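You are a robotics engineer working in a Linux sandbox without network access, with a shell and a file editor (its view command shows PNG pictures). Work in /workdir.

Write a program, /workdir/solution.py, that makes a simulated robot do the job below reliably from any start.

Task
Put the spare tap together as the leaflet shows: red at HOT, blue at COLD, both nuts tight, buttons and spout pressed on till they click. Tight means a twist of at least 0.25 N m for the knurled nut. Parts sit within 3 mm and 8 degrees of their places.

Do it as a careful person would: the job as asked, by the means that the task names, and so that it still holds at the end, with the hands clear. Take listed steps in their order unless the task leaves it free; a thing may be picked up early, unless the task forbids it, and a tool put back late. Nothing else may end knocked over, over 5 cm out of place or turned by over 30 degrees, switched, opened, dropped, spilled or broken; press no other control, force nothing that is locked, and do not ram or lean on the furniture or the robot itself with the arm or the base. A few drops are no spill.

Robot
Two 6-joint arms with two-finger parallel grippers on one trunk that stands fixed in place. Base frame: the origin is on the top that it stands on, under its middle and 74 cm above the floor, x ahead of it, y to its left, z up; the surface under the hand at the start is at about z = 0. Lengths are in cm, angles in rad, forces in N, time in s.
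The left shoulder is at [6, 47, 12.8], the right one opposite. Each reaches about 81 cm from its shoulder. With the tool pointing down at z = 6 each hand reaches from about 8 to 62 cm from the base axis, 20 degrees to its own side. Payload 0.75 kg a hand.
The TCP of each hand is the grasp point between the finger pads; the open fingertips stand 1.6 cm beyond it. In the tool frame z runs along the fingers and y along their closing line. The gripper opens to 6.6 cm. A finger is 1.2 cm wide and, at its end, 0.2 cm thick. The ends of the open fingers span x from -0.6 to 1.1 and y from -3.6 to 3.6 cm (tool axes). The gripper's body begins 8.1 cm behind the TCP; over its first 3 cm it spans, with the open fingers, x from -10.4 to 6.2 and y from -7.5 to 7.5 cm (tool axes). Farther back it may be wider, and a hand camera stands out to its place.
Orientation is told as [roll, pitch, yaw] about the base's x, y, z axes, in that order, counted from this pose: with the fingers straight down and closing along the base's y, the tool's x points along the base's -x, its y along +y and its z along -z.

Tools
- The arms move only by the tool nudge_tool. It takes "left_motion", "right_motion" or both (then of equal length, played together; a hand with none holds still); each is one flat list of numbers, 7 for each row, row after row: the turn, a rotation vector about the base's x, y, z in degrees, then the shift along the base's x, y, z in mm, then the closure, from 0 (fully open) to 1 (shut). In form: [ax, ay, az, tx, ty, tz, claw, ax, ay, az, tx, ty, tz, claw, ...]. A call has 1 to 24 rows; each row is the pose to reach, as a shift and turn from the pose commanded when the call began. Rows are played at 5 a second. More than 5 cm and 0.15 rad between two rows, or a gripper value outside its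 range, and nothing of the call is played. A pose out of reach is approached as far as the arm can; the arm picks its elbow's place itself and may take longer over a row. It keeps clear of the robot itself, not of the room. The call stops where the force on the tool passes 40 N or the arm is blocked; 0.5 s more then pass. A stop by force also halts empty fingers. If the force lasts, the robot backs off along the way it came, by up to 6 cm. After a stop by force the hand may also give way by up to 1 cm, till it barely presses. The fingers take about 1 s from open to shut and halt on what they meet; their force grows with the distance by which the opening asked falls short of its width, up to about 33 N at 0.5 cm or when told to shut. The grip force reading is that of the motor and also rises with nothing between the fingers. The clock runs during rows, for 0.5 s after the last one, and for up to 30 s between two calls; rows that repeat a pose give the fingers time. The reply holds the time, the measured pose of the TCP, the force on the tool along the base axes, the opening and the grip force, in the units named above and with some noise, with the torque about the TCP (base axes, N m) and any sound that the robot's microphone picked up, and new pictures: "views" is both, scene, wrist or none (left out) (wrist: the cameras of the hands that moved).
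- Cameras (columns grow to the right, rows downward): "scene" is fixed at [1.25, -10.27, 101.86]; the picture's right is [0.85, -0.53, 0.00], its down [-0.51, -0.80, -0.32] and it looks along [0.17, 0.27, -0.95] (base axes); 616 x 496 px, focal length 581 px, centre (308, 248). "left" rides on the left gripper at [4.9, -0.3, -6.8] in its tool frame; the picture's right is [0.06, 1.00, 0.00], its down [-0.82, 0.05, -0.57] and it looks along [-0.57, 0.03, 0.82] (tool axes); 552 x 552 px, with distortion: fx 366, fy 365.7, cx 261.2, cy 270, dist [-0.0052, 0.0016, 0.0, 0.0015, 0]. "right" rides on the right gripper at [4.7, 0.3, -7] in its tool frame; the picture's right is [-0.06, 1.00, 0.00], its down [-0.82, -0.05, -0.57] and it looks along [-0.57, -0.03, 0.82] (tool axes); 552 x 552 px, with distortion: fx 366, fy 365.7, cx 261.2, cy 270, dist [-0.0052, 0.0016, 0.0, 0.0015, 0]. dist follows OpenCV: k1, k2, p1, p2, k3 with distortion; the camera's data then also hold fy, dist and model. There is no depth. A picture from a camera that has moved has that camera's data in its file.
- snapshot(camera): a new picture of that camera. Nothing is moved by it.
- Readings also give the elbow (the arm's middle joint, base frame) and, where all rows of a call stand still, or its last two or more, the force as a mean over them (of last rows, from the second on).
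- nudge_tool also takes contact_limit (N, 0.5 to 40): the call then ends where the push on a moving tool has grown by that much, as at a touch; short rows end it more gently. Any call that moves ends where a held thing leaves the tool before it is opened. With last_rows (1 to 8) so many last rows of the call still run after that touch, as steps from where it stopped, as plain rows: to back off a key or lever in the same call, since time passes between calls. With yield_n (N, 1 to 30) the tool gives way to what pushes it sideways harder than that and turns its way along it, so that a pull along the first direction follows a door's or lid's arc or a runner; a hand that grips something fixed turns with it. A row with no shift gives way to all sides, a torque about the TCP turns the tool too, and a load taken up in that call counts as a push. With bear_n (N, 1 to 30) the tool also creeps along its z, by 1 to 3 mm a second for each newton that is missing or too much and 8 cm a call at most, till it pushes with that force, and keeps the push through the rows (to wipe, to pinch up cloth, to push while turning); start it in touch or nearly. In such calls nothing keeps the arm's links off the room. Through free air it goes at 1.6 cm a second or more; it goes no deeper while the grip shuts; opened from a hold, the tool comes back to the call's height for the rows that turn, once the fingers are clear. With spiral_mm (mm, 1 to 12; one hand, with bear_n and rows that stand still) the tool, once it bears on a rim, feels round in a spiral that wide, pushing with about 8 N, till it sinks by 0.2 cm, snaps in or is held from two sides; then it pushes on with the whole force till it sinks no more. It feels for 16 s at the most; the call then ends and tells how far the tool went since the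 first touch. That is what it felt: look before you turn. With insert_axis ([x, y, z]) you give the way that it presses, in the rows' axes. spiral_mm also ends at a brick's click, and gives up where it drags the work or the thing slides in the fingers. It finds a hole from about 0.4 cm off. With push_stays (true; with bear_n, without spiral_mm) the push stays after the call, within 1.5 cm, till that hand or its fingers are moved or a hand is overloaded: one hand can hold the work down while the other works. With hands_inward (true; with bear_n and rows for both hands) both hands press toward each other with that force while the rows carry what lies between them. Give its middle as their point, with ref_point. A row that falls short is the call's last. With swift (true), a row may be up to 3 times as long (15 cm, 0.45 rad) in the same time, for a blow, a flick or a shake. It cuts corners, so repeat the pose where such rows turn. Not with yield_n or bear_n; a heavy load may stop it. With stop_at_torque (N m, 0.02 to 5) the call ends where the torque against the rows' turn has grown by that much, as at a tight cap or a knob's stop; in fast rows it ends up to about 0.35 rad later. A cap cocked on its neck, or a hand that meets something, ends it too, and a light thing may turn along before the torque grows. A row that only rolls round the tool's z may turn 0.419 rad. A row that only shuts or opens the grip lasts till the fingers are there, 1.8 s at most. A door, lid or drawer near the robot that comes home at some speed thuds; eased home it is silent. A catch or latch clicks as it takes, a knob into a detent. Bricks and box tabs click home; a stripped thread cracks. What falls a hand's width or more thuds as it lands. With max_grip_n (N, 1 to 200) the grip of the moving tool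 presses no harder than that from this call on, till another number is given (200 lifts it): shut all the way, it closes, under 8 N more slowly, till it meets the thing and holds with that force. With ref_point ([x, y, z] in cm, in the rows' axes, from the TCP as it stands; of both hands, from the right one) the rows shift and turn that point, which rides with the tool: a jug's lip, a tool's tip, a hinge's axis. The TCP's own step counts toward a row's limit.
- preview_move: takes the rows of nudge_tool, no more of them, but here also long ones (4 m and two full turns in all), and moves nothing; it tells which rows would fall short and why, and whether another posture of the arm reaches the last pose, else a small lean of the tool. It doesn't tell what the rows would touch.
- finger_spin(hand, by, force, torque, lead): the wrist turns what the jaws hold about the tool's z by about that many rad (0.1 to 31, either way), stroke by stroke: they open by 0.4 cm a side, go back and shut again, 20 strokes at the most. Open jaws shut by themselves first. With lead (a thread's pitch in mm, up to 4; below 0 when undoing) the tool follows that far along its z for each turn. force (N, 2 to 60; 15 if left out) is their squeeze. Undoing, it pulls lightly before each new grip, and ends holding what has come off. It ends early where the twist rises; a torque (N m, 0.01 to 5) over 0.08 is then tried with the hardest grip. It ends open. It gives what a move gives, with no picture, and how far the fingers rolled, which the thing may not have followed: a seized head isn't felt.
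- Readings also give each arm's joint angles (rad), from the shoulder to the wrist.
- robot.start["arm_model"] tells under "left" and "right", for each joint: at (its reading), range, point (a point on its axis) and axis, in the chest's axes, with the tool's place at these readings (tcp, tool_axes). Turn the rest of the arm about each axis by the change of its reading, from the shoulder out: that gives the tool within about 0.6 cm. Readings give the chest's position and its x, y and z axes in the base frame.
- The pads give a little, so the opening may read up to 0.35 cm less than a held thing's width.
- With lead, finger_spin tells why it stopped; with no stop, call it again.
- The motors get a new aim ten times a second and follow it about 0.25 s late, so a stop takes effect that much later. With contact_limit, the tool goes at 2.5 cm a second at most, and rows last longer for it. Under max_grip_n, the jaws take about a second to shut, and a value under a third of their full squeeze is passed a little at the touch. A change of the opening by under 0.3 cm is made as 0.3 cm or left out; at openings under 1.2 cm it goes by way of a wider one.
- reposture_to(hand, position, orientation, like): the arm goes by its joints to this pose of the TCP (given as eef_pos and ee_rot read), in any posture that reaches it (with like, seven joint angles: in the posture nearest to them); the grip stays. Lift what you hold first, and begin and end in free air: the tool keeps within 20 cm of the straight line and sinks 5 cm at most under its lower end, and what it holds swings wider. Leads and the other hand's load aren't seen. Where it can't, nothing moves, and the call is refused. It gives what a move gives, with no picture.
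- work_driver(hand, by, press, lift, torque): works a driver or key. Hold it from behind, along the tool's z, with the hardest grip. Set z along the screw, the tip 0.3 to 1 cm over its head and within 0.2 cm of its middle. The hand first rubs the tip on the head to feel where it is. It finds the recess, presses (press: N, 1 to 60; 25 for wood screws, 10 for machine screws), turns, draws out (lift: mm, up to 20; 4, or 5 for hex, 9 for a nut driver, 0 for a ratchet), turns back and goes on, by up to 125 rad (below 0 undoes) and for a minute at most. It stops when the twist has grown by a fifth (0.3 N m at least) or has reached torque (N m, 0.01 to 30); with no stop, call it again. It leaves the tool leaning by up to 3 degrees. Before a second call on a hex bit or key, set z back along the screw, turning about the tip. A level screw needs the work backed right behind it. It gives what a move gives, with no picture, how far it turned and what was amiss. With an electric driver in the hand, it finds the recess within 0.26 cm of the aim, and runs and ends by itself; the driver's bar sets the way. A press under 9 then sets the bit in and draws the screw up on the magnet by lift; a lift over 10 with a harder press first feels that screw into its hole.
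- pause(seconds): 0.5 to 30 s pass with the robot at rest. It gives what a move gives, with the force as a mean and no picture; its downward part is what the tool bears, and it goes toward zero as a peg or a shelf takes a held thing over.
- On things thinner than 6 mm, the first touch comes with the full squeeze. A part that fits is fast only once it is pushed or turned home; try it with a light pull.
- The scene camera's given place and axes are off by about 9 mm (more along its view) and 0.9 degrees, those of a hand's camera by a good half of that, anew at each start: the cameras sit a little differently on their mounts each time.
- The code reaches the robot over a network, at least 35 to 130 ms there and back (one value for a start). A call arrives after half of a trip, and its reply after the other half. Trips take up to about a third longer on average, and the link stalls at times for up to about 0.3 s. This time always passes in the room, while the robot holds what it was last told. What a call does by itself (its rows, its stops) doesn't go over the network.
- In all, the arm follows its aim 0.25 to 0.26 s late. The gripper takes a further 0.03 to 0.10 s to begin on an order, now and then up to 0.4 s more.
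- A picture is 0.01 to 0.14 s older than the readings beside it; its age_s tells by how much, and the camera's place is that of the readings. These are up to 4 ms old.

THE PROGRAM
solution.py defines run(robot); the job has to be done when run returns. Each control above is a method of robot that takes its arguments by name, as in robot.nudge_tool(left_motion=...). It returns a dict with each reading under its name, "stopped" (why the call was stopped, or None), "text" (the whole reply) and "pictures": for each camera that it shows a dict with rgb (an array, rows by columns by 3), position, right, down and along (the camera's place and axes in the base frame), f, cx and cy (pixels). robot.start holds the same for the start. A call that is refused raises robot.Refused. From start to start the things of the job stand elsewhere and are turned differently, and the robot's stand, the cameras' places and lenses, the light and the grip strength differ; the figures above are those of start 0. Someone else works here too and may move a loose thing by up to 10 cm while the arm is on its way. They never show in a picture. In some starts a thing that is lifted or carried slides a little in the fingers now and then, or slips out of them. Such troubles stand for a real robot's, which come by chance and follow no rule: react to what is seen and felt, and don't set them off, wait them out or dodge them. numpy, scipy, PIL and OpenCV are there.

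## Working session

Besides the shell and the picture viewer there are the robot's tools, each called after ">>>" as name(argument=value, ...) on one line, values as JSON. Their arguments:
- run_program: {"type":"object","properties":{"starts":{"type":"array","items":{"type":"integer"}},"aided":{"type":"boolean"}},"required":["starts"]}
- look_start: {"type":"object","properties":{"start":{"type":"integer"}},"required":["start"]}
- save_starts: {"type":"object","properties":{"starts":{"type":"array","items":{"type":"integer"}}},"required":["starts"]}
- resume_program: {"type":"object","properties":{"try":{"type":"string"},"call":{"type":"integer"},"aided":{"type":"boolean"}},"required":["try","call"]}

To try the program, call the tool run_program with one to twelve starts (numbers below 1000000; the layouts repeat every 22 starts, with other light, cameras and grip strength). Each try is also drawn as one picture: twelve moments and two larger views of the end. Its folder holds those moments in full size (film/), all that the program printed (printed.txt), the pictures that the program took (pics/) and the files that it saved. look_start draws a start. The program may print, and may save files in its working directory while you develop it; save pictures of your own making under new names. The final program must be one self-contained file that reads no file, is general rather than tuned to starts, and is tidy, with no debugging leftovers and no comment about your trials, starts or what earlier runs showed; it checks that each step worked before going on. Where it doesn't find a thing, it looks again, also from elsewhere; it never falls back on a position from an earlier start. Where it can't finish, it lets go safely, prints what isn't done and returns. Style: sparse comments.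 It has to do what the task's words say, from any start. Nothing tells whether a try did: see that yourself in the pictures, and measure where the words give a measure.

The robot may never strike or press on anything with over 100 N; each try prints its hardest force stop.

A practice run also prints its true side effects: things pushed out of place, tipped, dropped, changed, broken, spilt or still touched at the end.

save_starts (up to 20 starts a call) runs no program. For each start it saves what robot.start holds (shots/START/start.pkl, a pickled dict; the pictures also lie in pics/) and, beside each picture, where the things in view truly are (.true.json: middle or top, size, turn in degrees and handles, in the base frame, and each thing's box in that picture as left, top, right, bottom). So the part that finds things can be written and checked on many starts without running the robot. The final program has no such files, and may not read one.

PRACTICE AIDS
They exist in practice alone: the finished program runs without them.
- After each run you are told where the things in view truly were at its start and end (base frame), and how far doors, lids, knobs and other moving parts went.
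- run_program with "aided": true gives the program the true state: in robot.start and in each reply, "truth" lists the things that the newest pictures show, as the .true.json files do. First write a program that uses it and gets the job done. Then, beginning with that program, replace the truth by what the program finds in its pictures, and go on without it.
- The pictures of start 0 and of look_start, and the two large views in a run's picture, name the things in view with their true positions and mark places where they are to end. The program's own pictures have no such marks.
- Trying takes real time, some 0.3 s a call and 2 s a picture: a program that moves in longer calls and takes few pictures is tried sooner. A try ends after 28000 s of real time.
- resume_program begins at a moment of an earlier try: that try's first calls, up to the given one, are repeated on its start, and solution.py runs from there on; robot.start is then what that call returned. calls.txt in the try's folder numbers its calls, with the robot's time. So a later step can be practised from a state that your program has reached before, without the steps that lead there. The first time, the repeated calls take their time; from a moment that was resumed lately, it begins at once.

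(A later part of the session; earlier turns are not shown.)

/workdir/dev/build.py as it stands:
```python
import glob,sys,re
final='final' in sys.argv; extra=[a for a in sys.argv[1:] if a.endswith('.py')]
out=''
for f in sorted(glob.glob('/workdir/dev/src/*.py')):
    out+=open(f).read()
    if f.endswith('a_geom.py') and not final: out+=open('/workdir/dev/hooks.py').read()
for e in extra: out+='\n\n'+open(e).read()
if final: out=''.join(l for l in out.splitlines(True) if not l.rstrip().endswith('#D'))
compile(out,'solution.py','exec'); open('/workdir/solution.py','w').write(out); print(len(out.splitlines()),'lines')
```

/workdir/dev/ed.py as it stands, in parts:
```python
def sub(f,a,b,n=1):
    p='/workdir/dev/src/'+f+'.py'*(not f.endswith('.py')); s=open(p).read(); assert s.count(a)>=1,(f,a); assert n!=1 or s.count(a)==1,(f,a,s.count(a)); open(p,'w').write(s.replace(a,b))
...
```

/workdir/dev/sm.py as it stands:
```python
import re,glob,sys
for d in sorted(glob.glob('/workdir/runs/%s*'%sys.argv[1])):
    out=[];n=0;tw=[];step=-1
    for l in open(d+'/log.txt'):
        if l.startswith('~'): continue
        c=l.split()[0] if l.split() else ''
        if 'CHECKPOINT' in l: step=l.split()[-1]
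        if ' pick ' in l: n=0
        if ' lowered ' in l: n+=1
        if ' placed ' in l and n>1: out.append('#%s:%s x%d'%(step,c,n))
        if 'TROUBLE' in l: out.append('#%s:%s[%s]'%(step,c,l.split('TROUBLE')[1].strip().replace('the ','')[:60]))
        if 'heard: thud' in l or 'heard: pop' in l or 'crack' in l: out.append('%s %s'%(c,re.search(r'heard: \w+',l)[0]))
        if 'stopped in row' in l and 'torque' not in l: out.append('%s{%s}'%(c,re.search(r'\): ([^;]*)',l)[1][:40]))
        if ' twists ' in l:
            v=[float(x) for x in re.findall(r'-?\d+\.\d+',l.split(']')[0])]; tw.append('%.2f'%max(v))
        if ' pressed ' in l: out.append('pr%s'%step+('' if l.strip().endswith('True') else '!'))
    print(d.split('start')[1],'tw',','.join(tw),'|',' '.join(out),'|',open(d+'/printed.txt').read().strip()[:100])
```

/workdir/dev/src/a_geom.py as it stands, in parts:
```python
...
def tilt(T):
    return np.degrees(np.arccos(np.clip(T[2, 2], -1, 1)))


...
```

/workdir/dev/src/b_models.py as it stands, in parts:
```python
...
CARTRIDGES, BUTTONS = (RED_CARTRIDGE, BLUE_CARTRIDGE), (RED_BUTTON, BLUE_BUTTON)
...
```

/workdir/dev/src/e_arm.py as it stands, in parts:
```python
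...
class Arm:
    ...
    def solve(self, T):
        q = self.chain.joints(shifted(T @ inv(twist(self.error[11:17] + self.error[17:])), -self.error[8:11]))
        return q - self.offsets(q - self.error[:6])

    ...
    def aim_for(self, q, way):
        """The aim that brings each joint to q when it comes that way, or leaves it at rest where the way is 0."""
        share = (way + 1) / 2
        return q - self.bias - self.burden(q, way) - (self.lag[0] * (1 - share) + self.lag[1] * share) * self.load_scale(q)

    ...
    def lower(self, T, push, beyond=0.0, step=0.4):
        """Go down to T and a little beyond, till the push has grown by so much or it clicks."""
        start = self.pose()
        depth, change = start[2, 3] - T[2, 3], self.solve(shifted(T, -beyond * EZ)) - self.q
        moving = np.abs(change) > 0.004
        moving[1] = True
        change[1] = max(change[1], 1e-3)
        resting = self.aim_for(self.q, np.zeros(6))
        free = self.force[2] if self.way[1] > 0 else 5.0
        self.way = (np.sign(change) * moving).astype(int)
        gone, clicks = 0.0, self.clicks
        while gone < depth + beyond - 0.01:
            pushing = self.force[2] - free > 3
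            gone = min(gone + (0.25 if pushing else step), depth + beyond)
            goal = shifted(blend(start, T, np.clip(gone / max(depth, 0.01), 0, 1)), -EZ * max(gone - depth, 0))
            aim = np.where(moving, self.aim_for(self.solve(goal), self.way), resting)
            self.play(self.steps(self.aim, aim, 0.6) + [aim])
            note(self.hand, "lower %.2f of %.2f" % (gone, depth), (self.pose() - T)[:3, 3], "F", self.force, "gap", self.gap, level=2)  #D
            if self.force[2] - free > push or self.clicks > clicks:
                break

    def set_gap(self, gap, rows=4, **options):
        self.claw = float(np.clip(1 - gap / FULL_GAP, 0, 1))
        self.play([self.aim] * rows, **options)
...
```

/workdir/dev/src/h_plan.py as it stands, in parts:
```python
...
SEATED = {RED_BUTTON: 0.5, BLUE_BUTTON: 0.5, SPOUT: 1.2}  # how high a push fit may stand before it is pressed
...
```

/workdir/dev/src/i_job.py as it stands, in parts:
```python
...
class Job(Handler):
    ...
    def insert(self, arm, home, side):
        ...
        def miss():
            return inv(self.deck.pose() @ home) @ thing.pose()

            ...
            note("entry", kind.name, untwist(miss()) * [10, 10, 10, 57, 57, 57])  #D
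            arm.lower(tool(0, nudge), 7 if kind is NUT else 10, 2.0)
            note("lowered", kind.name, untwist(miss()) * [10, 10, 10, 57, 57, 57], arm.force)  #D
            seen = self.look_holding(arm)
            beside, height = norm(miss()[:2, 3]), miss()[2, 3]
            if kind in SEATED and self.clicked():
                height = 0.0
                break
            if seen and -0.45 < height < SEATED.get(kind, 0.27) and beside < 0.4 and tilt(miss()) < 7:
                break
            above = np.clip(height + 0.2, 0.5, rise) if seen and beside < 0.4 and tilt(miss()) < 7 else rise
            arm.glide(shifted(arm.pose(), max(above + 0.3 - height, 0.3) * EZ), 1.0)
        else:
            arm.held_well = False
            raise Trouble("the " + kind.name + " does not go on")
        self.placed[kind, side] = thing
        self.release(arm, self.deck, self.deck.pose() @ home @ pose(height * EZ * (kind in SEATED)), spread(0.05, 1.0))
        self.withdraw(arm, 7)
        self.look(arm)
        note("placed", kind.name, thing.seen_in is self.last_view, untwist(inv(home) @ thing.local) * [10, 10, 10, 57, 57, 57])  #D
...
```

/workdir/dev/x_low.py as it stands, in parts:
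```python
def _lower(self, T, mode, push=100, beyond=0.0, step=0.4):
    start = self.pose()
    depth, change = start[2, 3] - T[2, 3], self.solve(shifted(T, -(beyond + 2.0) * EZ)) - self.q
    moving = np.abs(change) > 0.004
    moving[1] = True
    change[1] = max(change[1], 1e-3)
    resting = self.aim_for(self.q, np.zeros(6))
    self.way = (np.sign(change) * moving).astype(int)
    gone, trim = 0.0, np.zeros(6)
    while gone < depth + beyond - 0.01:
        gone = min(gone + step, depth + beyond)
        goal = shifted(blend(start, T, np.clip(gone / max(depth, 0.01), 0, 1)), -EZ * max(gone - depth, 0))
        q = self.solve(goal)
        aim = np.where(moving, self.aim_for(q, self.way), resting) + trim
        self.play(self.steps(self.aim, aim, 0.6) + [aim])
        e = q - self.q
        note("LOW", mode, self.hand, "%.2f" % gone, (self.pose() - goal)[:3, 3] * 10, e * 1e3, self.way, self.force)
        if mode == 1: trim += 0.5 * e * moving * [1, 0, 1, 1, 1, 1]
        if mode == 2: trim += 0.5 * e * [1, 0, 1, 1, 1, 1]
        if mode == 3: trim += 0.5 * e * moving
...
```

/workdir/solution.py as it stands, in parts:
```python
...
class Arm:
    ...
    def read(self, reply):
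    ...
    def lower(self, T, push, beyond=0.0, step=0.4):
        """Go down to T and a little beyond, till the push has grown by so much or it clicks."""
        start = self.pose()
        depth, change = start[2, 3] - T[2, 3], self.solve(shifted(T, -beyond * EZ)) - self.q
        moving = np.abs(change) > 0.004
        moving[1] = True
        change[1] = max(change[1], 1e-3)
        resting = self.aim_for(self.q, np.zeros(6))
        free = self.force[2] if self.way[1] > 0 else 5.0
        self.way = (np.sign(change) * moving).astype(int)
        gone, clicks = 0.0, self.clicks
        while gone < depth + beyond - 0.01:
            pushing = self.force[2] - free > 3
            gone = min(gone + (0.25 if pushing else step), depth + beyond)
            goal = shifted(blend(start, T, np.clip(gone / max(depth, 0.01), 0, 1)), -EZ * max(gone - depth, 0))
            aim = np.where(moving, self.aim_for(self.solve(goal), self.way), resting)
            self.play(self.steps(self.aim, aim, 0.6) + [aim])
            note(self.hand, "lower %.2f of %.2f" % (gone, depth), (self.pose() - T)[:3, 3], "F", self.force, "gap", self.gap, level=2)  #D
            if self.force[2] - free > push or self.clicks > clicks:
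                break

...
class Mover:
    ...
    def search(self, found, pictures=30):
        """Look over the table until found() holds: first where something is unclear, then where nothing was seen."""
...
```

```bash
cd /workdir; ls -la runs/035*; tail -3 runs/035_start112/log.txt | cut -c1-250
```

```text
runs/035_start112:
total 276
drwxr-xr-x   5 agent agent   4096 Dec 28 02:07 .
drwxr-xr-x 147 agent agent   4096 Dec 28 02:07 ..
drwxr-xr-x   2 agent agent   4096 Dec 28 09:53 .link
drwxr-xr-x   2 agent agent   4096 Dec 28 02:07 an
-rw-r--r--   1 agent agent  97734 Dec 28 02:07 calls.pkl
-rw-r--r--   1 agent agent   8998 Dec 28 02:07 log.txt
drwxr-xr-x   2 agent agent   4096 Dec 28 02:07 pics
-rw-r--r--   1 agent agent      0 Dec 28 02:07 printed.txt
-rw-r--r--   1 agent agent 126357 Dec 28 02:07 solution.py
-rw-r--r--   1 agent agent  24545 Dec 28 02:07 states.pkl

runs/035_start98:
total 10120
drwxr-xr-x   5 agent agent    4096 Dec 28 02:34 .
drwxr-xr-x 147 agent agent    4096 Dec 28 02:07 ..
drwxr-xr-x   2 agent agent    4096 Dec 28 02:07 an
-rw-r--r--   1 agent agent 8359580 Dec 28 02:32 calls.pkl
-rw-r--r--   1 agent agent  102600 Jan  1  1970 calls.txt
drwxr-xr-x   2 agent agent    4096 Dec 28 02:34 film
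-rw-r--r--   1 agent agent 1180281 Jan  1  1970 film.png
-rw-r--r--   1 agent agent  535022 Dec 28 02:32 log.txt
drwxr-xr-x   2 agent agent    4096 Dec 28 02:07 pics
-rw-r--r--   1 agent agent       0 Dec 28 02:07 printed.txt
-rw-r--r--   1 agent agent  126357 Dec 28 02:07 solution.py
-rw-r--r--   1 agent agent   23619 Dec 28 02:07 states.pkl
~ 36     try blue button merit 4.3 q 0.86 vis 1.00 bare 0.00 tilt 0
~ 36   saw blue button q 0.86 n 14 chi 0 d 28 [-0.05  0.14 -0.25 -0.01 -0.05  0.22]
 36 new blue button [27.52 23.74  0.58] yaw 0 tilt 0 q 0.86 trust 0.82
```

```bash
cd /workdir; python dev/build.py final; grep -n "while " solution.py; ps aux --sort=-%cpu | head -5 | cut -c1-150
cat > dev/ls2.py <<'E'
import re,numpy as np,collections
D=collections.defaultdict(list);J=collections.defaultdict(list)
for l in open('/workdir/runs/035_start98/log.txt'):
    if ' LOW ' in l:
        p=l.split(); mode=int(p[2]); gone=float(p[4]); g=[np.array(x.split(),float) for x in re.findall(r'\[(.*?)\]',l)]
        D[mode,gone].append(g[0]); J[mode,gone].append(np.r_[g[1],g[2]])
    if ' BEGIN ' in l:
        D[int(l.split()[2]),0.0].append(np.array(re.search(r'\[(.*?)\]',l)[1].split(),float))
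for m in range(4):
    print('mode',m)
    for g in (0,.4,.8,1.2,1.6,2.4,3.2,4.4,5.2):
        a=np.array(D[m,g]); lat=np.hypot(a[:,0],a[:,1])
        s=''
        if g: j=np.array(J[m,g]); s='joint rms %s  mean*way %s'%(np.sqrt((j[:,:6]**2).mean(0)).round(1),(j[:,:6]*j[:,6:]).mean(0).round(1))
        print('  %.1f n %d lat rms %.2f p90 %.2f  z %.1f'%(g,len(a),np.sqrt((lat**2).mean()),np.percentile(lat,90),a[:,2].mean()),s)
E
python dev/ls2.py
```

```text
2307 lines
851:        """Joint angles that raise the tool and draw it in while the shoulder stays."""
993:        while gone < depth + beyond - 0.01:
1482:                while path[-1] != 1:
1772:        while len(chosen) < count and merit.max() > -np.inf:
2207:        while len(twists) < (20 if max(twists) > 0.14 else 6) and arm.aim[5] < arm.chain.high[5] - 0.04:
2217:        while arm.q[5] < arm.chain.high[5] - 0.3:
2296:        while todo:
USER       PID %CPU %MEM    VSZ   RSS TTY      STAT START   TIME COMMAND
root         1  0.5  0.3  67444 15012 ?        S<Ll Dec27   5:59 /process_api --firecracker-init --addr 0.0.0.0:2024 --max-ws-buffer-size 32768 --bloc
root     13072  0.1  0.0      0     0 ?        I    09:53   0:00 [kdamond.0]
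root        15  0.0  0.0      0     0 ?        I    Dec27   0:11 [rcu_preempt]
mode 0
  0.0 n 48 lat rms 0.55 p90 1.05  z -0.1 
  0.4 n 48 lat rms 0.93 p90 1.34  z -1.2 joint rms [1.1 3.1 6.1 1.8 6.1 2.3]  mean*way [-0.1 -0.7 -2.8 -0.2 -3.  -0.1]
  0.8 n 48 lat rms 1.07 p90 1.62  z -0.7 joint rms [1.3 3.8 5.9 1.7 5.  2.4]  mean*way [-0.  -1.1 -0.5 -0.2 -0.6 -0.1]
  1.2 n 48 lat rms 1.12 p90 1.80  z -0.6 joint rms [1.4 4.5 5.9 2.  5.  2.9]  mean*way [-0.  -1.2 -0.  -0.2 -0.6 -0.1]
  1.6 n 48 lat rms 1.21 p90 1.88  z -0.9 joint rms [1.4 4.9 5.7 2.1 4.9 2.9]  mean*way [-0.1 -1.7 -0.4 -0.3 -0.4 -0.1]
  2.4 n 48 lat rms 1.36 p90 2.12  z -0.8 joint rms [2.  4.8 6.7 2.4 4.6 3.4]  mean*way [-0.1 -1.1 -0.8 -0.6 -0.8  0. ]
  3.2 n 48 lat rms 1.49 p90 2.26  z -0.7 joint rms [2.  5.4 7.6 2.5 5.  3.6]  mean*way [-0.1 -1.  -0.7 -0.2 -0.2  0.3]
  4.4 n 48 lat rms 1.48 p90 2.20  z -0.7 joint rms [2.2 5.3 7.3 2.6 5.4 3.5]  mean*way [ 0.  -0.7 -1.  -0.1 -1.2  0.3]
  5.2 n 48 lat rms 1.62 p90 2.51  z -0.7 joint rms [2.5 5.2 6.9 2.9 5.4 4. ]  mean*way [-0.  -1.1 -0.4 -0.4 -0.9 -0.4]
mode 1
  0.0 n 48 lat rms 0.43 p90 0.82  z -0.3 
  0.4 n 48 lat rms 0.88 p90 1.50  z -1.1 joint rms [0.8 2.4 5.4 1.7 4.7 3.1]  mean*way [-0.  -0.7 -2.4 -0.6 -2.3 -1.1]
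  0.8 n 48 lat rms 0.90 p90 1.64  z -0.7 joint rms [1.2 2.9 4.  1.4 3.5 2.5]  mean*way [-0.  -1.4 -0.1 -0.3  0.4 -0.5]
  1.2 n 48 lat rms 0.93 p90 1.47  z -0.5 joint rms [1.5 3.9 5.1 1.7 4.5 2.5]  mean*way [-0.  -2.4  2.1 -0.5  2.  -0.3]
  1.6 n 48 lat rms 0.88 p90 1.44  z -1.0 joint rms [1.6 3.5 3.6 1.9 3.2 2.3]  mean*way [-0.  -2.4  0.5 -0.4  0.2  0.1]
  2.4 n 48 lat rms 1.03 p90 1.41  z -1.2 joint rms [2.  3.7 4.2 2.1 3.6 2.9]  mean*way [ 0.  -2.1 -0.7 -0.2 -0.5  0. ]
  3.2 n 48 lat rms 1.16 p90 1.65  z -0.9 joint rms [2.3 4.5 4.5 2.2 4.2 2.6]  mean*way [ 0.  -2.4  1.   0.2  0.9 -0. ]
  4.4 n 48 lat rms 1.30 p90 2.26  z -0.8 joint rms [2.6 4.1 4.  2.3 3.4 2.5]  mean*way [ 0.1 -2.3  0.7 -0.2 -0.1  0.1]
  5.2 n 48 lat rms 1.40 p90 2.10  z -1.0 joint rms [2.6 3.5 3.4 2.3 3.3 2.4]  mean*way [ 0.  -2.2 -0.  -0.2  0.1 -0.3]
mode 2
  0.0 n 48 lat rms 0.46 p90 0.75  z 0.1 
  0.4 n 48 lat rms 1.02 p90 1.65  z -1.2 joint rms [1.2 2.9 7.8 2.4 6.2 2.6]  mean*way [-0.1 -0.6 -3.  -0.7 -3.2 -0.5]
  0.8 n 48 lat rms 0.92 p90 1.44  z -0.3 joint rms [1.4 3.5 4.1 2.1 3.8 2.3]  mean*way [-0.  -1.   0.7 -0.4  0.5 -0.2]
  1.2 n 48 lat rms 0.89 p90 1.32  z -0.4 joint rms [1.4 4.2 4.1 2.1 3.4 2.3]  mean*way [-0.  -1.2  0.5 -0.5  0.6 -0.4]
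  1.6 n 48 lat rms 0.87 p90 1.30  z -0.7 joint rms [1.5 4.1 4.8 2.3 3.9 2.2]  mean*way [-0.2 -1.3 -0.2 -0.6 -0.3 -0.5]
  2.4 n 48 lat rms 0.83 p90 1.21  z -0.6 joint rms [1.3 4.3 4.  2.4 3.7 2.9]  mean*way [-0.  -1.3 -0.1  0.3 -0.1 -0.4]
  3.2 n 48 lat rms 0.81 p90 1.12  z -0.7 joint rms [1.5 4.6 4.4 2.3 3.9 3.1]  mean*way [ 0.1 -1.6  0.4  0.2  0.6 -0.6]
  4.4 n 48 lat rms 0.92 p90 1.47  z -0.7 joint rms [1.4 4.  4.1 2.6 3.9 3.2]  mean*way [ 0.  -1.4 -0.2 -0.5 -0.3  0.2]
  5.2 n 48 lat rms 0.82 p90 1.44  z -0.5 joint rms [1.6 4.1 4.3 2.5 3.8 3.5]  mean*way [-0.1 -1.2  0.1 -0.2 -0.1  0.3]
mode 3
  0.0 n 48 lat rms 0.52 p90 0.94  z -0.1 
  0.4 n 48 lat rms 1.23 p90 2.01  z -1.4 joint rms [1.5 3.2 6.  1.7 5.4 2.4]  mean*way [-0.1 -1.  -3.  -0.2 -2.7 -0.3]
  0.8 n 48 lat rms 1.14 p90 1.82  z -0.8 joint rms [1.8 3.7 4.6 1.9 4.3 2.4]  mean*way [-0.  -1.7  0.1 -0.2  0.6 -0.1]
  1.2 n 48 lat rms 1.08 p90 1.55  z -0.5 joint rms [1.9 4.  4.4 2.  4.4 2.4]  mean*way [-0.1 -2.   1.7 -0.3  2.  -0.1]
  1.6 n 48 lat rms 1.07 p90 1.51  z -0.6 joint rms [1.9 3.6 4.5 2.  4.1 2.1]  mean*way [-0.1 -2.   1.2 -0.4  1.5  0.2]
  2.4 n 48 lat rms 1.11 p90 1.81  z -0.5 joint rms [2.2 3.3 3.8 2.3 4.  3.1]  mean*way [-0.1 -0.9 -0.2 -0.2  0.3 -0.5]
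  3.2 n 48 lat rms 1.20 p90 1.80  z -0.1 joint rms [2.2 3.2 5.2 2.4 3.9 2.9]  mean*way [ 0.  -0.3  0.  -0.5 -0.1 -1.1]
  4.4 n 48 lat rms 1.29 p90 1.69  z 0.2 joint rms [2.5 3.5 4.3 2.3 4.1 3. ]  mean*way [0.  0.3 0.3 0.2 0.1 0.1]
  5.2 n 48 lat rms 1.41 p90 2.17  z 0.5 joint rms [2.6 3.  3.9 2.5 4.  3. ]  mean*way [-0.   1.1 -0.1 -0.1 -0.2  0. ]
```

```bash
cd /workdir; sed -n 1766,1780p solution.py; python - <<'E'
exec(open('/workdir/dev/ed.py').read())
sub('e_arm','''        gone, clicks = 0.0, self.clicks
''','''        gone, clicks, trim = 0.0, self.clicks, np.zeros(6)
''') if False else None
E
cat dev/ed.py
```

```text
        size = self.kind.model.radius if self.kind is SPOUT else self.kind.size
        grid = np.array([(x, y, 0.8) for x in np.arange(9, 48, 1.5) for y in np.arange(-36, 37, 1.5)])
        room = np.min([model.clearance(apply(into, grid), 14) for model, into, _ in self.obstacles], 0) - size
        reach = np.max([norm((grid - arm.chain.shoulder)[:, :2], axis=1) for arm in self.arms], 0)
        merit = np.where(room > 1.5, np.minimum(room, 4.5) - 0.4 * np.maximum(reach - 51, 0), -np.inf)
        chosen = []
        while len(chosen) < count and merit.max() > -np.inf:
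            chosen.append(grid[merit.argmax()] * [1, 1, 0])
            merit[norm(grid - chosen[-1], axis=1) < size + 2] = -np.inf
        return chosen

    def stops(self, spot):
        """The poses in which the part may be left at a spot."""
        ways, step = ([*SIDES, TIPPED], 20) if self.kind is SPOUT else ([np.eye(4)], 15)
        if self.righting:
def sub(f,a,b,n=1):
    p='/workdir/dev/src/'+f+'.py'*(not f.endswith('.py')); s=open(p).read(); assert s.count(a)>=1,(f,a); assert n!=1 or s.count(a)==1,(f,a,s.count(a)); open(p,'w').write(s.replace(a,b))
def between(f,a,b,new):
    p='/workdir/dev/src/'+f+'.py'*(not f.endswith('.py')); s=open(p).read(); assert s.count(a)==1,(f,a,s.count(a)); i=s.index(a); j=s.index(b,i+1) if b else len(s); open(p,'w').write(s[:i]+new+s[j:])
```

```bash
cd /workdir; cp -r dev/src dev/src_034; python - <<'E'
exec(open('/workdir/dev/ed.py').read())
sub('e_arm','''        gone, clicks = 0.0, self.clicks
''','''        gone, clicks, trim = 0.0, self.clicks, np.zeros(6)
''')
sub('e_arm','''            aim = np.where(moving, self.aim_for(self.solve(goal), self.way), resting)
''','''            q = self.solve(goal)
            aim = np.where(moving, self.aim_for(q, self.way), resting) + trim
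''')
sub('e_arm','''            if self.force[2] - free > push or self.clicks > clicks:
                break
''','''            if self.force[2] - free > push or self.clicks > clicks:
                break
            if self.force[2] - free < 3:  # all joints but the shoulder can take the tool off its line
                trim = np.clip(trim + 0.5 * (q - self.q) * [1, 0, 1, 1, 1, 1], -0.012, 0.012)
''')
sub('i_job','''        while arm.q[5] < arm.chain.high[5] - 0.3:
            stopped''','''        for _ in range(15):
            if arm.q[5] > arm.chain.high[5] - 0.3:
                break
            stopped''')
sub('i_job','''            if seen and -0.45 < height < SEATED.get(kind, 0.27) and beside < 0.4 and tilt(miss()) < 7:
                break
            above = np.clip(height + 0.2, 0.5, rise) if seen and beside < 0.4 and tilt(miss()) < 7 else rise
''','''            centred = seen and beside < 0.4 and tilt(miss()) < 7
            if centred and -0.45 < height < SEATED.get(kind, 0.35 if kind in CARTRIDGES else 0.27):
                break
            above = np.clip(height + 0.2, 0.5, rise) if centred else rise
''')
E
cat dev/N; python dev/build.py
```

```text
12
2423 lines
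```

>>> run_program(starts=[120,121,122,123,124,125,126,127,128,129,130,131])

```text
start 120: the program ran to its end; ended at 1266 s after 818 calls; force stops 0; side effects: none; picture: runs/036_start120/film.png
truly, at the start (base frame, cm): red cartridge middle [42.1, 1.2, 3.2], turned 91.0 degrees; valve cover middle [26.4, 35.2, 1.7], turned -92.0 degrees; square handle middle [36.1, 12.8, 1.1], turned 78.0 degrees; blue cartridge middle [19.4, 21.5, 3.2], turned -143.0 degrees; valve cover middle [42.3, 25.3, 1.7], turned 11.0 degrees; square handle middle [0.0, 9.8, 1.1], turned -40.0 degrees; spout flange middle [38.7, -24.8, 0.7], turned -78.0 degrees; knurled nut middle [19.5, -12.3, 0.8], turned 78.0 degrees; red button middle [23.0, 15.6, 0.6], turned -41.0 degrees; knurled nut middle [19.4, -19.1, 0.8], turned 129.0 degrees; blue button middle [27.9, 16.8, 0.6], turned 70.0 degrees; tap spout middle [28.2, -42.2, 2.1], turned 102.0 degrees; leaflet middle [55.7, -0.8, 13.3], turned -90.0 degrees; spout stand middle [28.8, -33.8, 1.7], turned -95.0 degrees; cartridge stand middle [16.5, 2.0, 0.7], turned -90.0 degrees
truly, at the end (base frame, cm): valve cover middle [30.1, -15.0, 5.7], turned 0.0 degrees; square handle middle [30.0, 5.0, 8.8], turned -90.0 degrees; valve cover middle [30.0, 4.9, 5.7], turned -90.0 degrees; square handle middle [30.0, -15.0, 8.8], turned -90.0 degrees; spout flange middle [30.0, -5.1, 4.7], turned 90.0 degrees; red button middle [30.0, 5.0, 10.6], turned -11.0 degrees; blue button middle [30.0, -14.9, 10.6], turned 69.0 degrees; tap spout middle [25.0, -5.0, 10.8], turned -90.0 degrees; spout stand middle [28.8, -33.8, 1.7], turned -95.0 degrees

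start 121: the program ran to its end; ended at 1237 s after 777 calls; force stops 0; side effects: none; picture: runs/036_start121/film.png
truly, at the start (base frame, cm): red cartridge middle [32.3, 19.1, 3.2], turned -55.0 degrees; valve cover middle [21.5, 26.7, 1.7], turned -148.0 degrees; square handle middle [42.8, 17.0, 1.1], turned 172.0 degrees; blue cartridge middle [11.0, -3.9, 3.2], turned 160.0 degrees; valve cover middle [37.9, 28.0, 1.7], turned -20.0 degrees; square handle middle [9.4, 3.4, 1.1], turned 42.0 degrees; spout flange middle [41.9, -11.1, 0.7], turned -79.0 degrees; knurled nut middle [15.2, -17.4, 0.8], turned 57.0 degrees; red button middle [27.0, 13.2, 0.6], turned 8.0 degrees; knurled nut middle [26.6, -11.8, 0.8], turned -1.0 degrees; blue button middle [0.8, 9.2, 0.6], turned -96.0 degrees; tap spout middle [32.7, -39.9, 2.1], turned 126.0 degrees; cartridge stand middle [21.5, 2.0, 0.7], turned -90.0 degrees; spout stand middle [32.4, -33.5, 1.7], turned -115.0 degrees; leaflet middle [59.2, 5.4, 13.3], turned -94.0 degrees
truly, at the end (base frame, cm): valve cover middle [34.9, -14.9, 5.7], turned 0.0 degrees; square handle middle [35.0, 5.0, 8.8], turned -180.0 degrees; valve cover middle [35.0, 5.1, 5.7], turned -90.0 degrees; square handle middle [35.0, -15.0, 8.8], turned 90.0 degrees; spout flange middle [35.0, -5.0, 4.7], turned 90.0 degrees; red button middle [35.0, 5.0, 10.6], turned 39.0 degrees; blue button middle [35.0, -14.9, 10.6], turned -72.0 degrees; tap spout middle [30.0, -5.0, 10.8], turned -90.0 degrees; spout stand middle [31.3, -32.0, 1.7], turned -113.0 degrees

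start 122: the program ran to its end; ended at 1258 s after 756 calls; force stops 0; side effects: none; picture: runs/036_start122/film.png
truly, at the start (base frame, cm): red cartridge middle [13.0, 12.7, 3.2], turned 55.0 degrees; valve cover middle [48.8, 24.0, 1.7], turned 151.0 degrees; square handle middle [39.4, 37.0, 1.1], turned -115.0 degrees; blue cartridge middle [32.9, 3.6, 3.2], turned 130.0 degrees; valve cover middle [49.7, 38.6, 1.7], turned -129.0 degrees; square handle middle [22.5, 48.4, 1.1], turned 100.0 degrees; spout flange middle [47.8, 9.9, 0.7], turned 122.0 degrees; knurled nut middle [19.2, 15.4, 0.8], turned -152.0 degrees; red button middle [30.6, 25.1, 0.6], turned -149.0 degrees; knurled nut middle [20.4, -9.8, 0.8], turned -56.0 degrees; blue button middle [15.1, 31.5, 0.6], turned 5.0 degrees; tap spout middle [41.5, -26.5, 2.7], turned -127.0 degrees; spout stand middle [48.4, -20.9, 1.7], turned -102.0 degrees; cartridge stand middle [26.5, 17.0, 0.7], turned -90.0 degrees; leaflet middle [65.5, 16.2, 13.3], turned -89.0 degrees
truly, at the end (base frame, cm): valve cover middle [40.0, 19.9, 5.7], turned -180.0 degrees; square handle middle [40.0, 20.0, 8.8], turned -90.0 degrees; valve cover middle [40.0, 0.0, 5.7], turned -90.0 degrees; square handle middle [40.0, 0.0, 8.8], turned -180.0 degrees; spout flange middle [40.0, 10.0, 4.7], turned -90.0 degrees; red button middle [40.0, 20.0, 10.6], turned 4.0 degrees; blue button middle [40.0, 0.0, 10.6], turned -127.0 degrees; tap spout middle [35.0, 10.0, 10.8], turned -90.0 degrees; cartridge stand middle [26.5, 17.0, 0.7], turned -90.0 degrees

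start 123: the program ran to its end; ended at 1167 s after 740 calls; force stops 0; side effects: none; picture: runs/036_start123/film.png
truly, at the start (base frame, cm): red cartridge middle [9.8, 19.4, 3.2], turned -111.0 degrees; valve cover middle [27.4, 7.3, 1.7], turned -4.0 degrees; square handle middle [31.6, 27.5, 1.1], turned -85.0 degrees; blue cartridge middle [26.0, -2.1, 3.2], turned 6.0 degrees; valve cover middle [44.5, 11.9, 1.7], turned -31.0 degrees; square handle middle [56.3, 38.0, 1.1], turned 112.0 degrees; spout flange middle [19.2, -18.2, 0.7], turned 52.0 degrees; knurled nut middle [11.5, 4.1, 0.8], turned -152.0 degrees; red button middle [18.4, 19.8, 0.6], turned 88.0 degrees; knurled nut middle [23.2, -10.8, 0.8], turned -178.0 degrees; blue button middle [16.2, 31.5, 0.6], turned -104.0 degrees; tap spout middle [40.4, -31.7, 2.1], turned -159.0 degrees; spout stand middle [37.8, -21.7, 1.7], turned -91.0 degrees; cartridge stand middle [21.5, 12.0, 0.7], turned -90.0 degrees; leaflet middle [60.6, 10.0, 13.3], turned -92.0 degrees
truly, at the end (base frame, cm): valve cover middle [35.0, -5.0, 5.7], turned -90.0 degrees; square handle middle [35.0, 15.0, 8.8], turned -180.0 degrees; valve cover middle [35.0, 15.0, 5.7], turned -180.0 degrees; square handle middle [35.1, -5.0, 8.8], turned 90.0 degrees; spout flange middle [35.1, 5.1, 4.7], turned -90.0 degrees; red button middle [35.0, 15.0, 10.6], turned 86.0 degrees; blue button middle [35.0, -5.0, 10.6], turned 121.0 degrees; tap spout middle [30.0, 5.0, 10.8], turned -90.0 degrees; spout stand middle [37.8, -21.7, 1.7], turned -91.0 degrees

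start 124: the program ran to its end; ended at 1041 s after 645 calls; force stops 0; side effects: none; picture: runs/036_start124/film.png
truly, at the start (base frame, cm): red cartridge middle [26.5, 11.4, 3.2], turned 85.0 degrees; valve cover middle [53.7, 46.0, 1.7], turned -140.0 degrees; square handle middle [30.0, 43.0, 1.1], turned -93.0 degrees; blue cartridge middle [20.3, 30.0, 3.2], turned -63.0 degrees; valve cover middle [31.1, 25.2, 1.7], turned -14.0 degrees; square handle middle [28.4, 33.9, 1.1], turned 71.0 degrees; spout flange middle [23.9, -25.3, 0.7], turned -64.0 degrees; knurled nut middle [15.4, 5.9, 0.8], turned 10.0 degrees; red button middle [15.6, 28.1, 0.6], turned 57.0 degrees; knurled nut middle [14.6, -14.3, 0.8], turned 66.0 degrees; blue button middle [18.2, 37.0, 0.6], turned 77.0 degrees; tap spout middle [30.1, -8.5, 2.1], turned 93.0 degrees; cartridge stand middle [21.5, 12.0, 0.7], turned -90.0 degrees; spout stand middle [37.7, -22.0, 1.7], turned -90.0 degrees; leaflet middle [56.5, 15.1, 13.3], turned -99.0 degrees
truly, at the end (base frame, cm): valve cover middle [35.1, -5.1, 5.7], turned -90.0 degrees; square handle middle [35.0, -5.0, 8.8], turned 0.0 degrees; valve cover middle [34.9, 15.0, 5.7], turned 0.0 degrees; square handle middle [35.0, 15.0, 8.8], turned 0.0 degrees; spout flange middle [35.0, 5.1, 4.7], turned 180.0 degrees; blue button middle [35.0, -5.0, 10.6], turned -169.0 degrees; tap spout middle [30.0, 5.0, 10.8], turned -90.0 degrees; spout stand middle [37.7, -22.0, 1.7], turned -90.0 degrees

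start 125: the program ran to its end; ended at 1245 s after 786 calls; force stops 0; side effects: none; picture: runs/036_start125/film.png
truly, at the start (base frame, cm): red cartridge middle [34.9, 25.5, 3.2], turned -131.0 degrees; valve cover middle [51.2, 36.4, 1.7], turned 119.0 degrees; square handle middle [23.8, 23.3, 1.1], turned 29.0 degrees; blue cartridge middle [49.4, -4.2, 3.2], turned -157.0 degrees; valve cover middle [48.2, 11.2, 1.7], turned -123.0 degrees; square handle middle [25.8, 42.5, 1.1], turned -151.0 degrees; spout flange middle [32.1, -6.4, 0.7], turned 178.0 degrees; knurled nut middle [21.9, 1.4, 0.8], turned 90.0 degrees; red button middle [19.8, 15.8, 0.6], turned 57.0 degrees; knurled nut middle [22.1, -15.0, 0.8], turned 58.0 degrees; blue button middle [30.8, 31.0, 0.6], turned -51.0 degrees; tap spout middle [47.1, -23.2, 6.5], turned -119.0 degrees; cartridge stand middle [26.5, 12.0, 0.7], turned -90.0 degrees; spout stand middle [49.7, -24.8, 1.7], turned -119.0 degrees; leaflet middle [64.6, 5.4, 13.3], turned -91.0 degrees
truly, at the end (base frame, cm): valve cover middle [40.1, -5.1, 5.7], turned 0.0 degrees; square handle middle [40.0, 15.0, 8.8], turned 0.0 degrees; valve cover middle [40.0, 15.0, 5.7], turned 180.0 degrees; square handle middle [40.1, -5.0, 8.8], turned -90.0 degrees; spout flange middle [40.0, 4.9, 4.7], turned -180.0 degrees; red button middle [40.0, 15.0, 10.6], turned 85.0 degrees; blue button middle [40.0, -4.9, 10.6], turned 8.0 degrees; tap spout middle [35.0, 5.0, 10.8], turned -90.0 degrees

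start 126: the program ran to its end; ended at 1291 s after 807 calls; force stops 0; side effects: none; picture: runs/036_start126/film.png
truly, at the start (base frame, cm): red cartridge middle [24.0, -7.9, 3.2], turned -22.0 degrees; valve cover middle [18.2, 14.8, 1.7], turned 59.0 degrees; square handle middle [34.0, 18.2, 1.1], turned -72.0 degrees; blue cartridge middle [46.5, -8.2, 3.2], turned 83.0 degrees; valve cover middle [40.4, 27.8, 1.7], turned 11.0 degrees; square handle middle [48.4, 14.7, 1.1], turned -6.0 degrees; spout flange middle [30.8, -23.8, 0.7], turned 105.0 degrees; knurled nut middle [20.0, 4.7, 0.8], turned 96.0 degrees; red button middle [26.9, 18.5, 0.6], turned -99.0 degrees; knurled nut middle [14.4, -12.1, 0.8], turned 101.0 degrees; blue button middle [29.0, 32.1, 0.6], turned 11.0 degrees; tap spout middle [43.8, -28.1, 2.8], turned 58.0 degrees; spout stand middle [42.8, -32.0, 1.7], turned -90.0 degrees; leaflet middle [64.5, -6.9, 13.3], turned -90.0 degrees
truly, at the end (base frame, cm): valve cover middle [40.1, -14.9, 5.7], turned 90.0 degrees; square handle middle [40.0, -14.9, 8.8], turned -91.0 degrees; valve cover middle [40.0, 5.0, 5.7], turned -90.0 degrees; square handle middle [39.9, 5.0, 8.8], turned -1.0 degrees; spout flange middle [40.0, -5.0, 4.7], turned -90.0 degrees; red button middle [40.0, 5.0, 10.6], turned -106.0 degrees; blue button middle [40.0, -15.0, 10.6], turned -45.0 degrees; tap spout middle [35.0, -5.0, 10.8], turned -90.0 degrees; spout stand middle [42.7, -32.0, 1.7], turned -90.0 degrees

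start 127: the program ran to its end; ended at 1210 s after 774 calls; force stops 0; side effects: none; picture: runs/036_start127/film.png
truly, at the start (base frame, cm): red cartridge middle [28.2, -1.5, 3.2], turned 127.0 degrees; valve cover middle [29.8, 33.1, 1.7], turned -30.0 degrees; square handle middle [49.5, 21.6, 1.1], turned 62.0 degrees; blue cartridge middle [42.9, 2.6, 3.2], turned 29.0 degrees; valve cover middle [30.7, 21.9, 1.7], turned -94.0 degrees; square handle middle [12.4, 10.9, 1.1], turned 69.0 degrees; spout flange middle [11.8, -20.7, 0.7], turned 40.0 degrees; knurled nut middle [24.2, -7.4, 0.8], turned 15.0 degrees; red button middle [26.0, 11.0, 0.6], turned 105.0 degrees; knurled nut middle [21.9, -21.8, 0.8], turned -147.0 degrees; blue button middle [20.3, 29.9, 0.6], turned -113.0 degrees; tap spout middle [23.7, -34.7, 2.1], turned 15.0 degrees; cartridge stand middle [21.5, 2.0, 0.7], turned -90.0 degrees; spout stand middle [33.8, -35.4, 1.7], turned -93.0 degrees; leaflet middle [61.5, -8.6, 13.3], turned -90.0 degrees
truly, at the end (base frame, cm): valve cover middle [35.1, -15.0, 5.7], turned 90.0 degrees; square handle middle [35.0, 5.0, 8.8], turned -90.0 degrees; valve cover middle [35.0, 5.0, 5.7], turned -180.0 degrees; square handle middle [35.1, -15.0, 8.8], turned 90.0 degrees; spout flange middle [35.1, -4.9, 4.7], turned 90.0 degrees; red button middle [35.0, 5.0, 10.6], turned -149.0 degrees; blue button middle [35.1, -15.0, 10.6], turned -19.0 degrees; tap spout middle [30.0, -5.0, 10.8], turned -90.0 degrees; spout stand middle [33.8, -35.4, 1.7], turned -93.0 degrees

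start 128: the program ran to its end; ended at 1373 s after 829 calls; force stops 0; side effects: none; picture: runs/036_start128/film.png
truly, at the start (base frame, cm): red cartridge middle [44.2, 1.0, 3.2], turned -78.0 degrees; valve cover middle [36.1, 28.2, 1.7], turned -125.0 degrees; square handle middle [34.3, 18.8, 1.1], turned 54.0 degrees; blue cartridge middle [43.5, -14.3, 3.2], turned 120.0 degrees; valve cover middle [44.1, -7.2, 1.7], turned -111.0 degrees; square handle middle [3.4, 12.8, 1.1], turned 11.0 degrees; spout flange middle [8.7, -3.1, 0.7], turned 180.0 degrees; knurled nut middle [25.7, -13.4, 0.8], turned 67.0 degrees; red button middle [27.5, 9.9, 0.6], turned -73.0 degrees; knurled nut middle [16.8, -11.8, 0.8], turned 154.0 degrees; blue button middle [23.3, 18.4, 0.6], turned 179.0 degrees; tap spout middle [43.2, -40.2, 2.1], turned 101.0 degrees; cartridge stand middle [21.5, 2.0, 0.7], turned -90.0 degrees; spout stand middle [45.8, -33.4, 1.7], turned -108.0 degrees; leaflet middle [59.5, 6.1, 13.3], turned -91.0 degrees
truly, at the end (base frame, cm): valve cover middle [35.0, -14.9, 5.7], turned 0.0 degrees; square handle middle [35.0, 5.0, 8.8], turned 180.0 degrees; valve cover middle [35.0, 5.1, 5.7], turned 0.0 degrees; square handle middle [35.0, -14.9, 8.8], turned 0.0 degrees; spout flange middle [35.0, -4.9, 4.7], turned 0.0 degrees; red button middle [35.0, 5.0, 10.6], turned -111.0 degrees; blue button middle [35.0, -15.0, 10.6], turned -152.0 degrees; tap spout middle [30.0, -5.0, 10.8], turned -90.0 degrees; spout stand middle [45.8, -33.4, 1.7], turned -108.0 degrees

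start 129: the program ran to its end; ended at 1255 s after 773 calls; force stops 0; side effects: none; picture: runs/036_start129/film.png
truly, at the start (base frame, cm): red cartridge middle [47.0, 17.3, 3.2], turned 104.0 degrees; valve cover middle [45.6, 24.8, 1.7], turned 151.0 degrees; square handle middle [34.6, 39.6, 1.1], turned 124.0 degrees; blue cartridge middle [23.0, 26.0, 3.2], turned -171.0 degrees; valve cover middle [55.8, 39.4, 1.7], turned 177.0 degrees; square handle middle [24.0, 37.5, 1.1], turned -164.0 degrees; spout flange middle [25.5, -14.0, 0.7], turned 137.0 degrees; knurled nut middle [33.4, -3.8, 0.8], turned 1.0 degrees; red button middle [29.3, 24.0, 0.6], turned -70.0 degrees; knurled nut middle [16.1, -16.4, 0.8], turned 81.0 degrees; blue button middle [41.6, 35.2, 0.6], turned -166.0 degrees; tap spout middle [31.6, -32.7, 2.1], turned 128.0 degrees; cartridge stand middle [26.5, 12.0, 0.7], turned -90.0 degrees; spout stand middle [27.6, -25.8, 1.7], turned -78.0 degrees; leaflet middle [63.7, -0.6, 13.3], turned -89.0 degrees
truly, at the end (base frame, cm): valve cover middle [40.0, -4.9, 5.7], turned 90.0 degrees; square handle middle [40.0, 15.0, 8.8], turned -180.0 degrees; valve cover middle [40.0, 15.0, 5.7], turned -90.0 degrees; square handle middle [40.0, -5.0, 8.8], turned -90.0 degrees; spout flange middle [40.1, 4.9, 4.7], turned -180.0 degrees; red button middle [40.0, 15.0, 10.6], turned -96.0 degrees; blue button middle [40.0, -5.0, 10.6], turned 61.0 degrees; tap spout middle [35.0, 5.0, 10.8], turned -90.0 degrees; spout stand middle [27.6, -25.8, 1.7], turned -78.0 degrees

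start 130: the program ran to its end; ended at 1169 s after 741 calls; force stops 0; side effects: none; picture: runs/036_start130/film.png
truly, at the start (base frame, cm): red cartridge middle [32.1, -8.1, 3.2], turned 61.0 degrees; valve cover middle [50.1, 0.3, 1.7], turned 179.0 degrees; square handle middle [28.2, 30.4, 1.1], turned -85.0 degrees; blue cartridge middle [12.4, -4.8, 3.2], turned -115.0 degrees; valve cover middle [65.0, 43.7, 1.7], turned -115.0 degrees; square handle middle [30.0, 53.0, 1.1], turned 161.0 degrees; spout flange middle [13.5, 7.4, 0.7], turned 31.0 degrees; knurled nut middle [23.3, 4.6, 0.8], turned 103.0 degrees; red button middle [22.5, 35.3, 0.6], turned -154.0 degrees; knurled nut middle [23.6, -12.5, 0.8], turned -59.0 degrees; blue button middle [31.7, 37.9, 0.6], turned -115.0 degrees; tap spout middle [36.3, -22.6, 2.1], turned 116.0 degrees; spout stand middle [42.7, -17.0, 1.7], turned -90.0 degrees; cartridge stand middle [26.5, 17.0, 0.7], turned -90.0 degrees; leaflet middle [65.4, 10.6, 13.3], turned -90.0 degrees
truly, at the end (base frame, cm): valve cover middle [40.0, 19.9, 5.7], turned -180.0 degrees; square handle middle [40.1, 20.0, 8.8], turned -90.0 degrees; valve cover middle [40.1, -0.1, 5.7], turned 180.0 degrees; square handle middle [40.0, -0.1, 8.8], turned -90.0 degrees; spout flange middle [40.0, 9.9, 4.7], turned 0.0 degrees; red button middle [40.1, 20.0, 10.6], turned -133.0 degrees; blue button middle [40.0, 0.0, 10.6], turned 67.0 degrees; tap spout middle [35.0, 10.0, 10.8], turned -90.0 degrees; cartridge stand middle [26.5, 17.0, 0.7], turned -90.0 degrees

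start 131: the program ran to its end; ended at 1275 s after 817 calls; force stops 0; side effects: none; picture: runs/036_start131/film.png
truly, at the start (base frame, cm): red cartridge middle [35.7, 4.2, 3.2], turned -70.0 degrees; valve cover middle [46.6, 39.7, 1.7], turned -60.0 degrees; square handle middle [13.8, 21.3, 1.1], turned 8.0 degrees; blue cartridge middle [17.5, 35.6, 3.2], turned 27.0 degrees; valve cover middle [36.5, 36.7, 1.7], turned 18.0 degrees; square handle middle [32.6, 22.3, 1.1], turned -48.0 degrees; spout flange middle [16.3, -34.3, 0.7], turned -65.0 degrees; knurled nut middle [18.4, -11.1, 0.8], turned 170.0 degrees; red button middle [26.0, 19.4, 0.6], turned 172.0 degrees; knurled nut middle [35.8, -20.3, 0.8], turned 36.0 degrees; blue button middle [24.0, 28.5, 0.6], turned -69.0 degrees; tap spout middle [38.3, -36.1, 2.7], turned -62.0 degrees; spout stand middle [31.3, -31.7, 1.7], turned -63.0 degrees; cartridge stand middle [16.5, 7.0, 0.7], turned -90.0 degrees; leaflet middle [54.2, 7.0, 13.3], turned -89.0 degrees
truly, at the end (base frame, cm): valve cover middle [30.0, -10.1, 5.7], turned -90.0 degrees; square handle middle [30.0, -10.0, 8.8], turned 179.0 degrees; valve cover middle [30.0, 10.0, 5.7], turned -90.0 degrees; square handle middle [30.0, 10.0, 8.8], turned -91.0 degrees; spout flange middle [30.1, 0.1, 4.7], turned 90.0 degrees; red button middle [30.0, 10.0, 10.6], turned 22.0 degrees; blue button middle [30.0, -10.0, 10.6], turned 55.0 degrees; tap spout middle [25.0, 0.0, 10.8], turned -90.0 degrees; spout stand middle [31.3, -31.7, 1.7], turned -63.0 degrees
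```

```bash
cd /workdir; python dev/sm.py 036; python dev/ls1.py 036; grep -E "red button|heard" runs/036_start124/log.txt | grep -v "^~" | cut -c1-200
```

```text
120 tw 0.49,0.47 | pr11 | 
121 tw 0.47,0.49 | #0:85 x2 701{the held thing left the tool} #11:701[arm was stopped] #11:715[spout is not where it was] pr11 | 
122 tw 0.48,0.43 | #0:39[spout is not where it was] 221{the held thing left the tool} #3:221[arm was stopped] 645{the held thing left the tool} #11:645[arm was stopped] pr11 | 
123 tw 0.45,0.47 | #10:653 x2 pr11 | 
124 tw 0.49,0.45 | #1:69[blue cartridge is not where it was] pr11 | 
125 tw 0.42,0.49 | #7:542[handle is not where it was] pr9 pr11 | 
126 tw 0.49,0.45 | #9:605[blue button is not where it was] #11:788 x2 pr11 | 
127 tw 0.43,0.43 |  | 
128 tw 0.42,0.43 | #0:89 x2 466{the held thing left the tool} #6:466[arm was stopped] #8:632[red button is not where it was] pr11 | 
129 tw 0.47,0.47 | #4:314[cover is not where it was] 371{the held thing left the tool} #5:371[arm was stopped] 433{the held thing left the tool} #5:433[arm was stopped] pr11 | 
130 tw 0.48,0.46 | #7:512[handle is not where it was] pr11 | 
131 tw 0.45,0.51 | #9:602[blue button is not where it was] pr9 #11:743[spout has moved in fingers] pr11 | 
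cartridge 26 ok 0.92 lat last free pct50/80/95 [0.06 0.07 0.09] second [0.07 0.09 0.11]
nut 24 ok 1.00 lat last free pct50/80/95 [0.04 0.05 0.06] second [0.07 0.13 0.18]
cover 24 ok 1.00 lat last free pct50/80/95 [0.05 0.07 0.09] second [0.09 0.12 0.17]
handle 24 ok 1.00 lat last free pct50/80/95 [0.03 0.06 0.08] second [0.09 0.12 0.15]
button 24 ok 1.00 lat last free pct50/80/95 [0.04 0.08 0.09] second [0.04 0.08 0.1 ]
flange 13 ok 0.92 lat last free pct50/80/95 [0.06 0.09 0.11] second [0.09 0.12 0.19]
spout 14 ok 0.86 lat last free pct50/80/95 [0.04 0.07 0.12] second [0.08 0.12 0.14]
036_start121 62 cartridge entry [-2.000e-02 -2.400e-01  2.189e+01] low [-0.01 -0.76 -0.04] free [0.05 0.04 0.2 ]
036_start123 624 flange entry [-1.    0.42 41.24] low [-1.01  1.2  29.18] free [0.08 0.1  3.02]
036_start126 748 spout entry [ 0.18  0.06 28.8 ] low [ 1.05  3.74 21.18] free [0.06 0.01 2.12]
036_start128 61 cartridge entry [-0.06  0.03 19.53] low [-1.56 -0.02 17.39] free None
036_start131 730 spout entry [ 0.5  -0.9  27.06] low [ 1.79  5.03 21.8 ] free [ 0.12 -0.01  2.16]
 28 new red button [15.62 28.33  0.58] yaw -0 tilt 0 q 0.86 trust 0.58
 485 plan red button [15.79 28.22  0.58] 51 84 cost 1.4 ('left', 0, array([35.17, 14.98, 10.01]), 0, True, False)
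 497 pick red button left [ 0.14  0.51 -0.22 -0.41 -0.    0.25] [ 2.  -3.1 -2.6]
 508 entry red button [-0.12  0.05 10.95  0.   -0.14 -0.06]
 511 TEXT nudge_tool ['heard: snap']
 511 lowered red button [ 0.19 -0.56 -0.16  0.08 -0.07 -0.17] [ 1.  -0.4 10.1]
 517 placed red button True [ 0.06 -0.49  0.08  0.15  0.01 -0.  ]
 548 TEXT nudge_tool ['heard: snap']
 642 TEXT nudge_tool ['heard: snap']
```

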